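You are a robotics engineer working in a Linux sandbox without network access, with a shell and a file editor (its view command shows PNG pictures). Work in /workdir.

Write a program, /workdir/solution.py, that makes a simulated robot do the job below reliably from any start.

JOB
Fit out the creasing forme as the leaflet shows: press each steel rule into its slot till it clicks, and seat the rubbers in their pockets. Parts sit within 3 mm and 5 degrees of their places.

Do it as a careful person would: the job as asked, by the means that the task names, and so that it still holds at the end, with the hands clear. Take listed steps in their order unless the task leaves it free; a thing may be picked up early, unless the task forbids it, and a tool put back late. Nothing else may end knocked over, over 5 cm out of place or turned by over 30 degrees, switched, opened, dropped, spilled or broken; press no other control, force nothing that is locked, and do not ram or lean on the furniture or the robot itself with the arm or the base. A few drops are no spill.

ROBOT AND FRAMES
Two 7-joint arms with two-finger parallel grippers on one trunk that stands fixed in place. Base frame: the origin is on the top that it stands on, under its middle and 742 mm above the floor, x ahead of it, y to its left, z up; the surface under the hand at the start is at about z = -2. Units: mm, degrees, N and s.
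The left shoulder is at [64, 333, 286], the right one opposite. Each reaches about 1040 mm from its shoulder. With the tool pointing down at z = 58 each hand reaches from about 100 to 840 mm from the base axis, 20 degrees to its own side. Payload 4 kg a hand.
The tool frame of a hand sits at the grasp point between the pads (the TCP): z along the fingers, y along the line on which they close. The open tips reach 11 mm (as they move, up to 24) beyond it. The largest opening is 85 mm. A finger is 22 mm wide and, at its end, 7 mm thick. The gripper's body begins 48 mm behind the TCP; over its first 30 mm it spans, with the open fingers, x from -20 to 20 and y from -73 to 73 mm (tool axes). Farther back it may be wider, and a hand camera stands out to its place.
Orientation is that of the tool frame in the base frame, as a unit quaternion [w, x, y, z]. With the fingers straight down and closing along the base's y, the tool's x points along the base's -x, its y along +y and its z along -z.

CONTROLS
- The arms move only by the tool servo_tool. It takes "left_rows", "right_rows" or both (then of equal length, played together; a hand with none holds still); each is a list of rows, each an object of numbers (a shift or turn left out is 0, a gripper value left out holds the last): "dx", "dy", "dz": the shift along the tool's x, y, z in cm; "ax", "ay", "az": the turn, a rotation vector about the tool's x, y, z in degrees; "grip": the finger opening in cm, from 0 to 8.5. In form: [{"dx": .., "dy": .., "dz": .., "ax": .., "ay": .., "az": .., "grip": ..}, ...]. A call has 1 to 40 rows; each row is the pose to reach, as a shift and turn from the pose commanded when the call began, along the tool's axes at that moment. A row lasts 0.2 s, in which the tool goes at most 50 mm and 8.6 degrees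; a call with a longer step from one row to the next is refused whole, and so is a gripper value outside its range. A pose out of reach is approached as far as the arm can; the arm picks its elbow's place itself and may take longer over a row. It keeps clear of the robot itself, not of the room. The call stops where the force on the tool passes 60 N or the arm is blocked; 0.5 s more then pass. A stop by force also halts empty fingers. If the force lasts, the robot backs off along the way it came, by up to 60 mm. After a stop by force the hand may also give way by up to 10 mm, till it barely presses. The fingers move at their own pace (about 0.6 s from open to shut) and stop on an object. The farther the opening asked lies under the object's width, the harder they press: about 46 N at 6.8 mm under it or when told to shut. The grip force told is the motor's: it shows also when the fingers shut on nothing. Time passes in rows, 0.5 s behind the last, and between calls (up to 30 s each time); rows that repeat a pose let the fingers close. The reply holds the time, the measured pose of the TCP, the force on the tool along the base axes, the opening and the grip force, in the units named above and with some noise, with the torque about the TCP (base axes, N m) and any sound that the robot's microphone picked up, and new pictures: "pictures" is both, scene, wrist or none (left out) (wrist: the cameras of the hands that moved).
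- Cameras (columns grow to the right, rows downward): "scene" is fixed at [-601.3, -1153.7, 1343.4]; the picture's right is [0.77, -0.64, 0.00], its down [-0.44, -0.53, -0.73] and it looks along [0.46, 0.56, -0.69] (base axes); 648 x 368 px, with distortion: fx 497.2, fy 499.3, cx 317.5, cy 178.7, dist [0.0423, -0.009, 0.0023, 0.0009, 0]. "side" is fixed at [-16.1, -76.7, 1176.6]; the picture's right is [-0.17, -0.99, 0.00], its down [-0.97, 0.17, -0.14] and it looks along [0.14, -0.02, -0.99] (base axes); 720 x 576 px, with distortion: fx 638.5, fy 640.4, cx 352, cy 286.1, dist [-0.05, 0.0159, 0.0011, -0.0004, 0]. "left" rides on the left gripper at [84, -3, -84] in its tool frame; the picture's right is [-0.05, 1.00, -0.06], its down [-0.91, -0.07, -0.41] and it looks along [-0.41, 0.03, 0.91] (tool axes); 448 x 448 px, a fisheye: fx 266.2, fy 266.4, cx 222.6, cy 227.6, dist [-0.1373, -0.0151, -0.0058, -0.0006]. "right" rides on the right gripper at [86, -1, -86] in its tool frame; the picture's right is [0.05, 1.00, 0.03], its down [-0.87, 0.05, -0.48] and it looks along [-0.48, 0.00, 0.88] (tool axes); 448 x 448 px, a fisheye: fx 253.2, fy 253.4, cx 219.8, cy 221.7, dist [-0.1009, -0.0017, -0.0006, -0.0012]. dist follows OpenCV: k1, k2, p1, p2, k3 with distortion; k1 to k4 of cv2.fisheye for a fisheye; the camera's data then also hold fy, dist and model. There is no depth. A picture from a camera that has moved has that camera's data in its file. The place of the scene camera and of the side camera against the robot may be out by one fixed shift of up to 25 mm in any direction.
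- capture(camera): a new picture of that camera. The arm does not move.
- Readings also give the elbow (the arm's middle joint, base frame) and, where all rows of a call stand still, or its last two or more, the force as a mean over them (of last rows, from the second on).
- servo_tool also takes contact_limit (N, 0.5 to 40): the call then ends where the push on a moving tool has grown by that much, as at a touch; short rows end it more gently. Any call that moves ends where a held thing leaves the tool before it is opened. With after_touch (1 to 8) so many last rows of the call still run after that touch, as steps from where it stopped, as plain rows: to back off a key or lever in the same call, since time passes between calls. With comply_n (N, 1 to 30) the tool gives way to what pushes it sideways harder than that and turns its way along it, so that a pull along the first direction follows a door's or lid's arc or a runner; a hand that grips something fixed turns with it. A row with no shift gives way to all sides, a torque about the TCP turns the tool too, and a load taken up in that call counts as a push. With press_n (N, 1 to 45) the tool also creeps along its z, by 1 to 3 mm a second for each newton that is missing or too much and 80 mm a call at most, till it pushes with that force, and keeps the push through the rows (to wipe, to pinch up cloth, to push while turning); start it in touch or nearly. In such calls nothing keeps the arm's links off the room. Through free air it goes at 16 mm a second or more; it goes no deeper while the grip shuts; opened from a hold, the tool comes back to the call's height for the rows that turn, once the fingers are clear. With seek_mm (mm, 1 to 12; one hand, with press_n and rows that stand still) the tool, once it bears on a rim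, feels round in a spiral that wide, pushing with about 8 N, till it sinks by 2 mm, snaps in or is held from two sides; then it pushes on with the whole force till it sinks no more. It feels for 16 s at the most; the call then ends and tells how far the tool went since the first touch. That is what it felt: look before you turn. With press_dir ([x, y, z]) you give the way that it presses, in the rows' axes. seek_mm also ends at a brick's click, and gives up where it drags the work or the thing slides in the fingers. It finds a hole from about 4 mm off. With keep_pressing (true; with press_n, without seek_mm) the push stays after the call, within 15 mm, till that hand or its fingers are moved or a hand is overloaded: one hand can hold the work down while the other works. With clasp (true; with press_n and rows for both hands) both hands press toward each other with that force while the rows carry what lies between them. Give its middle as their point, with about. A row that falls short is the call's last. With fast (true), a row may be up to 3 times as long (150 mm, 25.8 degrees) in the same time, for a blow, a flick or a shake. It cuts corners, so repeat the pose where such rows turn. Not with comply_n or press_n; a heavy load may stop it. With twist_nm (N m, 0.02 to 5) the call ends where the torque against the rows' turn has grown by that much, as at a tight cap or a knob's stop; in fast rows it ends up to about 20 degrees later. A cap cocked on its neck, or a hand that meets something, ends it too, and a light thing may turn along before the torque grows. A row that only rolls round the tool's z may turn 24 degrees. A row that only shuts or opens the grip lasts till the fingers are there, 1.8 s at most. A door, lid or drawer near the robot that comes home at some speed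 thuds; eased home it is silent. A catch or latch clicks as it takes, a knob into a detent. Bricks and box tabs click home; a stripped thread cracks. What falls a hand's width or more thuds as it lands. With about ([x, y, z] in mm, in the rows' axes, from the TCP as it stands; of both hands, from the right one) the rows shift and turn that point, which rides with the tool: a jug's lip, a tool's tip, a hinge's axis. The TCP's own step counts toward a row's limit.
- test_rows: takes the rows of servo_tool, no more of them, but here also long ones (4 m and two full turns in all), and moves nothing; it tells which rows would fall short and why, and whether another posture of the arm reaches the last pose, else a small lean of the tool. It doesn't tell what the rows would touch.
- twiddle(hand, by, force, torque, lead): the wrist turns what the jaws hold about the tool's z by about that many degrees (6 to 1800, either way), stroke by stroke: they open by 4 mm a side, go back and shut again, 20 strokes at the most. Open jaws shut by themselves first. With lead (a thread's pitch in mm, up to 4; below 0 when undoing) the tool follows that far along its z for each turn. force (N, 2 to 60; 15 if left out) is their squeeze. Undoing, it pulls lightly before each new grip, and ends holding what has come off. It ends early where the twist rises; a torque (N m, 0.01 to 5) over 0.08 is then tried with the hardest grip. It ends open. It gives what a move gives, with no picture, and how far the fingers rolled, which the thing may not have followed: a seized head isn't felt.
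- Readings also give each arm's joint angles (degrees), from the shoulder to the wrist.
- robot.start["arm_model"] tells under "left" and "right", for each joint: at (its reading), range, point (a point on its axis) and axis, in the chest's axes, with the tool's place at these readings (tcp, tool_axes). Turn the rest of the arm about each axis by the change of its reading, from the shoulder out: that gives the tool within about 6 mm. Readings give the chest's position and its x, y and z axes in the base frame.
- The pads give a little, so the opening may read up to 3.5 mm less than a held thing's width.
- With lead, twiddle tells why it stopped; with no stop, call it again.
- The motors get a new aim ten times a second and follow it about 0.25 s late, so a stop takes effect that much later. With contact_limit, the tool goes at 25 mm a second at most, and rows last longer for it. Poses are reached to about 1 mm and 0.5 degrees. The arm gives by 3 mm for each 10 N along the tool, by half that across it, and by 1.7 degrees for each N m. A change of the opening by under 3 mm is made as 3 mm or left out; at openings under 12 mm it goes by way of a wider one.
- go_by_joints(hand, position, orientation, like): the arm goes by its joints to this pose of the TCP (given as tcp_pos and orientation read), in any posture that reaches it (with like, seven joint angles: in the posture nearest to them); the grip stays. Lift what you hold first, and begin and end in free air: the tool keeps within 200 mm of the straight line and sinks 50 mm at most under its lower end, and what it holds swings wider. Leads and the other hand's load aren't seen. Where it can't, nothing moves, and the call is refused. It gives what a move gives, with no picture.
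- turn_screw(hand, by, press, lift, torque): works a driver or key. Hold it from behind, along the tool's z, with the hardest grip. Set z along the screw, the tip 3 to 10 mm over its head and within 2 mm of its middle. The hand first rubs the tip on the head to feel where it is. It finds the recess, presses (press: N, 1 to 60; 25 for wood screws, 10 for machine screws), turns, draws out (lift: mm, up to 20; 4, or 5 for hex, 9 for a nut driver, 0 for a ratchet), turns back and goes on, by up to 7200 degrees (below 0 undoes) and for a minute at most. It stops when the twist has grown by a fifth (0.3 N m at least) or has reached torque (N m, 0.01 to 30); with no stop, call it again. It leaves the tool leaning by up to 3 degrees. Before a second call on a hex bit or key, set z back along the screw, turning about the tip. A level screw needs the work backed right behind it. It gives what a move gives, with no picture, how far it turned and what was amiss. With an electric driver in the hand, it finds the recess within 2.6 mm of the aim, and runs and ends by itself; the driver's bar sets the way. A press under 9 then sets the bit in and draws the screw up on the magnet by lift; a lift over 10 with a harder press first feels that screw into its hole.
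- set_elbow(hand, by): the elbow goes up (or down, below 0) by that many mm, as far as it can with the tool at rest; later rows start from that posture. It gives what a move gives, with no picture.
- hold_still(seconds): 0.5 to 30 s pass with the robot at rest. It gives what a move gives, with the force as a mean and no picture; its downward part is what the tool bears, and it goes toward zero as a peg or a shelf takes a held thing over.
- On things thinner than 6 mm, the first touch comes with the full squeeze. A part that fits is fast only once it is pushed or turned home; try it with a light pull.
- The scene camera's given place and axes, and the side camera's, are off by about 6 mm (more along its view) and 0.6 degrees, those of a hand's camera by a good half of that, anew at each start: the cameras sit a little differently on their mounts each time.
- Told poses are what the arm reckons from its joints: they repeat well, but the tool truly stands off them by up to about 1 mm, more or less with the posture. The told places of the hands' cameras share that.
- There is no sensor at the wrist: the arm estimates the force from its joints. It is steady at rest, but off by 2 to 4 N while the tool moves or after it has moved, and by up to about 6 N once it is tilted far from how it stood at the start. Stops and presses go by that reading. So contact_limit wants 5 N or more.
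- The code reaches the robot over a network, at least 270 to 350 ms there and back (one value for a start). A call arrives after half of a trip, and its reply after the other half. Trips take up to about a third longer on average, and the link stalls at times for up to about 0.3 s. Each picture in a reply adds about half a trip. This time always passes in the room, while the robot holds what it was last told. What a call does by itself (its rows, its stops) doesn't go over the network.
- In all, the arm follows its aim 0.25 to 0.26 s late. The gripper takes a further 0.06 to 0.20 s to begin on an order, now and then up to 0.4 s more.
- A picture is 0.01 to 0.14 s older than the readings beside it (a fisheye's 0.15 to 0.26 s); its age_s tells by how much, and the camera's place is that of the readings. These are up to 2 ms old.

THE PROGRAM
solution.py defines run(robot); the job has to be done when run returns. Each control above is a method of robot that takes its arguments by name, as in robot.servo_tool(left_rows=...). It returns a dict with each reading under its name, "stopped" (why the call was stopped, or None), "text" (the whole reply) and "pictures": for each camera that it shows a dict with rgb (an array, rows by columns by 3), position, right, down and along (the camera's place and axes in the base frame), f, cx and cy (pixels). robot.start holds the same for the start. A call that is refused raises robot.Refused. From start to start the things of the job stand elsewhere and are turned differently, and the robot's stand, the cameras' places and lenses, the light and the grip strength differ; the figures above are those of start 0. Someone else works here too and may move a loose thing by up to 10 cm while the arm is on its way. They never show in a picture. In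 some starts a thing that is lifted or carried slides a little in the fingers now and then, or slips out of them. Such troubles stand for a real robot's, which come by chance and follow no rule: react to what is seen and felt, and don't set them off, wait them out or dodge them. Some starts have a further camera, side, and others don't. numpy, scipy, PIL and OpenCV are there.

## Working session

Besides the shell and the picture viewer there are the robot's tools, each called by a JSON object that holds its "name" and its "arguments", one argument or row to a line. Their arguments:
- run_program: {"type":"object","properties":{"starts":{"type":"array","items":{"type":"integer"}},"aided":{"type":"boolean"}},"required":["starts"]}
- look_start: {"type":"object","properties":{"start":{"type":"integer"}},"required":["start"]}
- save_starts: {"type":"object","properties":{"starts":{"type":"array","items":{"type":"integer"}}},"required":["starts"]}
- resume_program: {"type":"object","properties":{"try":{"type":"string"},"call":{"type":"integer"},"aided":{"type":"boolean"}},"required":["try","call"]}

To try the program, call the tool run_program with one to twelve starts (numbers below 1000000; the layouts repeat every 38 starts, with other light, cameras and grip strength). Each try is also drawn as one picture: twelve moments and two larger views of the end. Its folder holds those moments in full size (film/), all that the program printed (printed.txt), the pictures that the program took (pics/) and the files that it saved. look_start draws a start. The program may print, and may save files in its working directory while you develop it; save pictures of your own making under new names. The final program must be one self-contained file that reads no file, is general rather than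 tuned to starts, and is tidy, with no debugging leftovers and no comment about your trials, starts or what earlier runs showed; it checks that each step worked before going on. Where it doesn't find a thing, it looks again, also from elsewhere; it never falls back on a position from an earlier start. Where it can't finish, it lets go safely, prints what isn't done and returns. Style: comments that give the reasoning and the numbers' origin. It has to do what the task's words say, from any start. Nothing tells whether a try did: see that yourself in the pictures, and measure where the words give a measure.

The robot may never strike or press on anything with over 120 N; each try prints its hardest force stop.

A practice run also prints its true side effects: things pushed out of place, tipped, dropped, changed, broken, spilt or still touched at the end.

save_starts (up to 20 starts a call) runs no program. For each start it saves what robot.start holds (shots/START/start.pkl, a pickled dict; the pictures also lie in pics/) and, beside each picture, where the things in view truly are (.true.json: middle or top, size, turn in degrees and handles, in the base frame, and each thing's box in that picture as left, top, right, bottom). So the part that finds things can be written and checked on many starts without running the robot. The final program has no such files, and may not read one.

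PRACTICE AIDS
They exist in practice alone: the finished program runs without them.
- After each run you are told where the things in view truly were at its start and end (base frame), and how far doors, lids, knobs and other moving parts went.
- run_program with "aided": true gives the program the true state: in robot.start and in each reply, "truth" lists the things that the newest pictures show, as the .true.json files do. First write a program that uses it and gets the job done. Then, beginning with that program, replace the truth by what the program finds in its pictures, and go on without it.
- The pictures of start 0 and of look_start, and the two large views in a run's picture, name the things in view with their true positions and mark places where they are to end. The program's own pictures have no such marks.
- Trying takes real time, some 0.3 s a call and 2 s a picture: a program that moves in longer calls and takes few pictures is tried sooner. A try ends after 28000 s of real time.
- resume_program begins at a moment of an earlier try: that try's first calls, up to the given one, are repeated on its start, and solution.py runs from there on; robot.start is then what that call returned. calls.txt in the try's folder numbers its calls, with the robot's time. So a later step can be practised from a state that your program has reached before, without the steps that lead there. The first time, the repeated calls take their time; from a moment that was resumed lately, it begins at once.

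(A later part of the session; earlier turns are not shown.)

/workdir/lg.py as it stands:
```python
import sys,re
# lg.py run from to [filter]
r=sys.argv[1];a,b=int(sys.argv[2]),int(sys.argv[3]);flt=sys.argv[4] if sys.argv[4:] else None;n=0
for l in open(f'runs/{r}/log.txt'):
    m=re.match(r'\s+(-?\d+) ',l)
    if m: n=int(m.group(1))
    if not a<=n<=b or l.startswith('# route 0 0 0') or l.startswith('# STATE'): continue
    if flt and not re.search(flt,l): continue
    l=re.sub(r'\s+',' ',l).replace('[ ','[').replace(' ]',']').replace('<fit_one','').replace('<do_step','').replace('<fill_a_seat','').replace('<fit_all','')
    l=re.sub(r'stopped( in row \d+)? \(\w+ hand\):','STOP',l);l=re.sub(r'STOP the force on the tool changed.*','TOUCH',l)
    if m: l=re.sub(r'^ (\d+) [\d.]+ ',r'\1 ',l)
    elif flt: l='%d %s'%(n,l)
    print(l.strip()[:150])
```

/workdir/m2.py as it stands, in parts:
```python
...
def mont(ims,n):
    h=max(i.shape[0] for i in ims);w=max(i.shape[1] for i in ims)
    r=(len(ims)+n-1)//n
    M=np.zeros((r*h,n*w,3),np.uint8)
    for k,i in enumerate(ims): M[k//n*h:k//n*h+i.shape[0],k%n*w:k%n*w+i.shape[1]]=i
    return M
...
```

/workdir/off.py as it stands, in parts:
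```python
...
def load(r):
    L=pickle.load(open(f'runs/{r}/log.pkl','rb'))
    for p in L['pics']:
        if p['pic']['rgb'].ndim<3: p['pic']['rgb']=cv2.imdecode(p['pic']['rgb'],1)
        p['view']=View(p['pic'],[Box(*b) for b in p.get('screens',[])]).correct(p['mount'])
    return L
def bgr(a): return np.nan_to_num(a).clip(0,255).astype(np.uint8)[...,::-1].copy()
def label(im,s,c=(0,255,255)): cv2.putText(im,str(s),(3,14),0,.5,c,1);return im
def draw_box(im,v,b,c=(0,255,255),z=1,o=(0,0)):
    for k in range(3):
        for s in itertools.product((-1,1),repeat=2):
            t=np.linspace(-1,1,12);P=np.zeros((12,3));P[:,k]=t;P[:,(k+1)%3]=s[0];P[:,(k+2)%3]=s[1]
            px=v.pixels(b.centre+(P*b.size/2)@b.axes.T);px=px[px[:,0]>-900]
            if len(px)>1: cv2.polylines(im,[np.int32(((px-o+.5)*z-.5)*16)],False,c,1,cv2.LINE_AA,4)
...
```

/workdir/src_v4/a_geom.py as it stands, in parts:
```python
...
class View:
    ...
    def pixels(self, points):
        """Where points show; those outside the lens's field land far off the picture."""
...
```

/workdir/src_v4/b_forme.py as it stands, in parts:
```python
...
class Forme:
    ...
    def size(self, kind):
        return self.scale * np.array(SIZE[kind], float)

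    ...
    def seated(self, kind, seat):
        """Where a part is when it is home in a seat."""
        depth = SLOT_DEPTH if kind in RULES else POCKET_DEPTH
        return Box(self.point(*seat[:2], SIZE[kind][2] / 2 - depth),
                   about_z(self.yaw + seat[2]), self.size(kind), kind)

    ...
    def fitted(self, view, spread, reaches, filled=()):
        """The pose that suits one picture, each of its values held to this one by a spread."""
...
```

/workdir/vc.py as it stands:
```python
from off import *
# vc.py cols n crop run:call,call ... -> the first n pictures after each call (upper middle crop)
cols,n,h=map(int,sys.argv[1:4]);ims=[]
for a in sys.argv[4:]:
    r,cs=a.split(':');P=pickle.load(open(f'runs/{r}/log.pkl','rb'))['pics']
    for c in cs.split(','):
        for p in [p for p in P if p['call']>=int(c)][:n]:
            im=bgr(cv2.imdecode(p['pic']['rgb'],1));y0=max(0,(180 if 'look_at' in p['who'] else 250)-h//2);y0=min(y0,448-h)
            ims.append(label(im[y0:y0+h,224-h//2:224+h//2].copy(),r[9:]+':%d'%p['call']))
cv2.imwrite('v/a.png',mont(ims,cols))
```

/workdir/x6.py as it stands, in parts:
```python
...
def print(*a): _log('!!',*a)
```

```bash
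cd /workdir && python3 lg.py 033_start41 380 725 'INSPECT|FELT|SHORT' ; python3 vc.py 3 3 300 033_start41:451,528
```

```text
382 # SHORT red -0.27692485735684613 -0.27692485735684613 [0.67 0.49 0.28]
395 # INSPECT (0, -36, 0) 0.7101449275362319 [-0.58 -1.1 -1.72] [3.2 -1.14 0.37]
403 # FELT (0, -36, 0) -0.5579591985516998
403 # INSPECT (0, 84, 0) 0.6989247311827956 [-0.19 -0.86 -1.32] [-12.89 -0.63 0.07]
408 # FELT (0, 84, 0) -0.7579591985517027
408 # INSPECT (0, 24, 0) 0.7980456026058632 [-0.09 -0.54 -1.67] [0.74 -0.56 0.08]
413 # FELT (0, 24, 0) -0.5579591985516998
413 # INSPECT (0, -96, 0) 0.7570977917981073 [0.47 -1.72 -1.73] [4.68 -1.22 0.01]
418 # FELT (0, -96, 0) -0.4579591985516984
430 # SHORT green 0.32148752230719424 0.32148752230719424 [-0.53 0.44 -0.32]
447 # SHORT green -0.3786425079684079 -0.3786425079684079 [0.33 -0.01 0.38]
461 # INSPECT (0, -36, 0) 0.703125 [-0.69 1.28 -1.83] [23.77 -0.87 0.97]
477 # FELT (0, -36, 0) -0.6579591985517013
477 # INSPECT (0, 84, 0) 0.6386292834890965 [-0.09 0.11 -0.57] [-20.28 -0.05 0.59]
493 # FELT (0, 84, 0) -0.7579591985517027
493 # INSPECT (0, 24, 0) 0.7443365695792881 [0.02 2.3 -1.11] [20.05 -2. -0.46]
507 # FELT (0, 24, 0) -0.9579591985516984
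507 # INSPECT (0, -96, 0) 0.8487654320987654 [0.07 0.88 -0.61] [33.08 -0.06 0.16]
523 # FELT (0, -96, 0) -0.4579591985516984
523 # INSPECT (74, 84, 90) 0.6779661016949152 [0.8 -0.73 1.93] [-9.11 12.67 -3.56]
536 # INSPECT (-74, -36, 90) 0.7801418439716312 [-0.5 0.72 -0.98] [7.26 -3.78 -0.45]
541 # FELT (-74, -36, 90) -0.6579591985517013
614 # SHORT green 2.5228774174887008 0.022877417488700758 [1.37 -0.27 -0.02]
628 # INSPECT (-74, -36, 90) 0.740072202166065 [-0.02 1.39 -1.58] [9.79 -8.17 -3.36]
640 # FELT (-74, -36, 90) -0.5579591985516998
640 # INSPECT (0, -36, 0) 0.7308970099667774 [-0.86 0.85 -3.59] [18.07 1.21 -0.53]
657 # FELT (0, -36, 0) -0.6579591985517013
657 # INSPECT (0, 84, 0) 0.6542056074766355 [-0.13 0.52 -0.83] [-23.89 -0.27 0.32]
673 # FELT (0, 84, 0) -0.857959198551697
673 # INSPECT (0, 24, 0) 0.6466876971608834 [-0.27 2.53 -2.14] [18.87 0.32 -0.46]
687 # FELT (0, 24, 0) -0.7579591985517027
687 # INSPECT (0, -96, 0) 0.7324840764331211 [-0.23 -0.61 -3.52] [21.86 1.5 -1.03]
703 # FELT (0, -96, 0) -0.5579591985516998
703 # INSPECT (74, 84, 90) 0.578125 [0.55 -0.93 2.33] [-9.05 15.59 -5.14]
721 # FELT (74, 84, 90) -0.357959198551697
```

View /workdir/v/a.png

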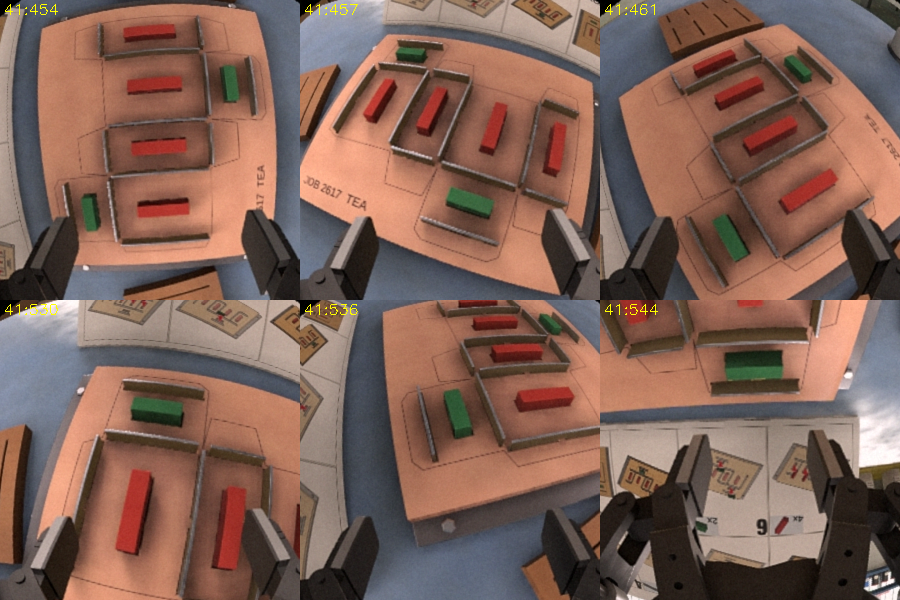

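```bash
cd /workdir && cat off.py t_ins.py
```

```text
import os,glob
os.environ['OFFLINE']='1'
exec(open('src/a_geom.py').read());exec(open('dbg.py').read())
for _f in sorted(glob.glob('src/[b-z]*.py')): exec(compile(open(_f).read(),_f,'exec'))
from lib import start,truth,mont,pickle
import time,sys
def load(r):
    L=pickle.load(open(f'runs/{r}/log.pkl','rb'))
    for p in L['pics']:
        if p['pic']['rgb'].ndim<3: p['pic']['rgb']=cv2.imdecode(p['pic']['rgb'],1)
        p['view']=View(p['pic'],[Box(*b) for b in p.get('screens',[])]).correct(p['mount'])
    return L
def bgr(a): return np.nan_to_num(a).clip(0,255).astype(np.uint8)[...,::-1].copy()
def label(im,s,c=(0,255,255)): cv2.putText(im,str(s),(3,14),0,.5,c,1);return im
def draw_box(im,v,b,c=(0,255,255),z=1,o=(0,0)):
    for k in range(3):
        for s in itertools.product((-1,1),repeat=2):
            t=np.linspace(-1,1,12);P=np.zeros((12,3));P[:,k]=t;P[:,(k+1)%3]=s[0];P[:,(k+2)%3]=s[1]
            px=v.pixels(b.centre+(P*b.size/2)@b.axes.T);px=px[px[:,0]>-900]
            if len(px)>1: cv2.polylines(im,[np.int32(((px-o+.5)*z-.5)*16)],False,c,1,cv2.LINE_AA,4)
def cal(r):
    L=load(r);out={}
    for side in MIRROR:
        P=[p for p in L['pics'] if p['side']==side]
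        if not P: continue
        if P[-1]['forme'] is not None: out[side]=P[-1]['mount'],Forme(P[-1]['forme'])
        else:
            V=[View(p['pic']) for p in P]
            f=max([(len(f.measure(v,1.5)[0]),k,f) for k,v in enumerate(V) for f in [spot_forme(v)] if f])[2]
            out[side]=calibrate(V,f,8)
    for p in L['pics']:
        p['view']=View(p['pic'],[Box(*b) for b in p.get('screens',[])]).correct(out[p['side']][0]);p['f']=out[p['side']][1]
    return L
def kind_of(t):
    n=t['name']
    for k in RULES:
        if n.startswith(k): return k
    if n.startswith('ej'): return 'red' if max(t['size'])>43 else 'green'
def true_parts(T,s):
    out=[]
    for t in T:
        k=kind_of(t)
        if k: out.append(Box(t['centre'],about_z(t['yaw']+(90 if k in('long','red') else 0)),s*np.array(SIZE[k]),k))
    return out
def true_racks(parts,f):
    out=[];s=f.scale
    P=[p for p in parts if p.kind=='long']
    if len(P)==4: out.append(Box(np.r_[np.mean([p.centre for p in P],0)[:2],f.table+8*s],P[0].axes,s*np.array(RACK_SIZE['long rack']),'long rack'))
    P=[p for p in parts if p.kind=='medium'];Q=[p for p in parts if p.kind=='short']
    if len(P)==4 and Q:
        c=np.mean([p.centre for p in P],0);ax=P[0].axes
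        if (Q[0].centre-c)@ax[:,0]>0: ax=about_z(180)@ax
        out.append(Box(np.r_[(c-36*s*ax[:,0])[:2],f.table+8*s],ax,s*np.array(RACK_SIZE['mixed rack']),'mixed rack'))
    return out
def cases():
    C=pickle.load(open('cases.pkl','rb'))
    for c in C.values():
        for p in c['pics']:
            if p['pic']['rgb'].ndim<3: p['pic']['rgb']=cv2.imdecode(p['pic']['rgb'],1)
        c['f']=Forme(c['pics'][0]['forme'])
    return C
def cviews(c): return [View(p['pic'],[Box(*b) for b in p['screens']]).correct(p['mount']) for p in c['pics']]
def cspot(c):
    p=c['pics'][0];return p['position']+p['axes']@(np.array([84,0,-84])+(220 if c['kind'] in RULES else 200)*np.array([-0.26,0,0.97]))
from off import *
import re,os
for r in sorted(os.listdir('runs')):
    if r[:3] not in sys.argv[1:]: continue
    P={p['call']:p for p in pickle.load(open(f'runs/{r}/log.pkl','rb'))['pics'] if 'inspect' in p['who']};n=0;o=[];p=None
    for l in open(f'runs/{r}/log.txt'):
        m=re.match(r'\s+(-?\d+) ',l)
        if m: n=int(m.group(1));p=P.get(n,p)
        if l.startswith('# INSPECT'):
            v=[float(x) for x in re.findall(r'-?\d+\.?\d*(?:e-?\d+)?',l)];f=Forme(p['forme']);c=f.point(v[0],v[1],5)
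            T=[t for t in p['truth'] if t['name'].startswith('ej') and norm(t['centre']-c)<8]
            if T:
                t=T[0]['tilt'];t=min(t,180-t);o.append((t,round(abs(v[7])),round(v[6],1)))
    print(r,'flat:',sorted(x[1] for x in o if x[0]<2),'z',min(x[2] for x in o),max(x[2] for x in o if x[0]<2),'tilted:',[x for x in o if x[0]>=2]) if o else 0
```

```bash
cd /workdir && cat > t_side.py <<'E'
from off import *
L=load('033_start41');P=[p for p in L['pics'] if 451<=p['call']<=461]+[p for p in L['pics'] if 524<=p['call']<=536]
ims=[]
for p in P:
    f=Forme(p['forme']);v=p['view']
    for kind,seat in (('green',(74,84,90)),('red',(0,84,0))):
        h=f.seated(kind,seat);c=v.pixels(h.centre).round().astype(int)-36
        im=cv2.resize(bgr(v.rgb)[c[1]:c[1]+72,c[0]:c[0]+72],None,fx=4,fy=4,interpolation=cv2.INTER_CUBIC);draw_box(im,v,h,z=4,o=c);ims.append(label(im,p['call']))
cv2.imwrite('v/a.png',mont(ims[0::2]+ims[1::2],len(P)))
print([ (p['side'],p['mount']) for p in P[:1]])
for p in P:
    f=Forme(p['forme']);g=f.fitted(p['view'],[3,3,0.01,0.5,1e-4],(3,2,1.5));print(g.pose-f.pose)
print([ (t['centre'],t['size']) for t in P[0]['truth'] if t['name'].startswith('ej')][:6],f.seated('green',(74,84,90)).centre,f.size('green'))
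E
python3 t_side.py; grep -h 'calibration\|FORME' runs/033_start41/log.txt
```

```text
[('left', array([ 0.28,  4.56,  4.63, -0.06,  0.53,  0.38]))]
[-0.22 -0.19 -0.    0.06 -0.  ]
[-1.76 -0.5  -0.   -0.09 -0.  ]
[ 0.74  2.34 -0.   -0.16 -0.  ]
[ 0.63  0.5  -0.    0.08 -0.  ]
[-0.99  0.31  0.    0.24  0.  ]
[-2.71  1.05 -0.    0.39 -0.  ]
[([347.0, -77.0, 17.0], [13.0, 53.0, 17.0]), ([344.0, -13.0, 17.0], [13.0, 53.0, 17.0]), ([340.0, 114.0, 17.0], [13.0, 53.0, 17.0]), ([342.0, 50.0, 17.0], [13.0, 53.0, 17.0]), ([267.0, -16.0, 17.0], [38.0, 13.0, 17.0]), ([419.0, 117.0, 17.0], [38.0, 13.0, 17.0])] [419.09 116.48  18.09] [38.11 12.7  16.94]
# calibration [ 0.39  3.15  6.68 -0.15  0.5   0.39  8.63  7.02 -2.44 -0.29 -0.01] 716 0.12749245054599376 [53, 82, 119, 120, 107, 120, 115]
# calibration [ 0.28  4.56  4.63 -0.06  0.53  0.38 -0.03  0.11 -0.    0.04  0.  ] 715 0.15877037652893958 [53, 81, 119, 120, 107, 120, 115]
# FORME left [343.58  25.17  12.8    1.79   1.06] 1.0584746774497478 2.2422681289759794
# calibration [-1.46  1.07 12.15 -0.16  0.02 -0.1  -0.65  0.37 -1.4   0.17  0.  ] 687 0.11391110627728272 [36, 70, 111, 119, 111, 120, 120]
# calibration [-1.46  1.45 11.76 -0.12  0.02 -0.11  0.   -0.03 -0.    0.   -0.  ] 687 0.1210071570552013 [36, 70, 111, 119, 111, 120, 120]
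# FORME right [342.93  25.52  12.     1.96   1.06] 1.0582841996338974 0.5981585562277232
```

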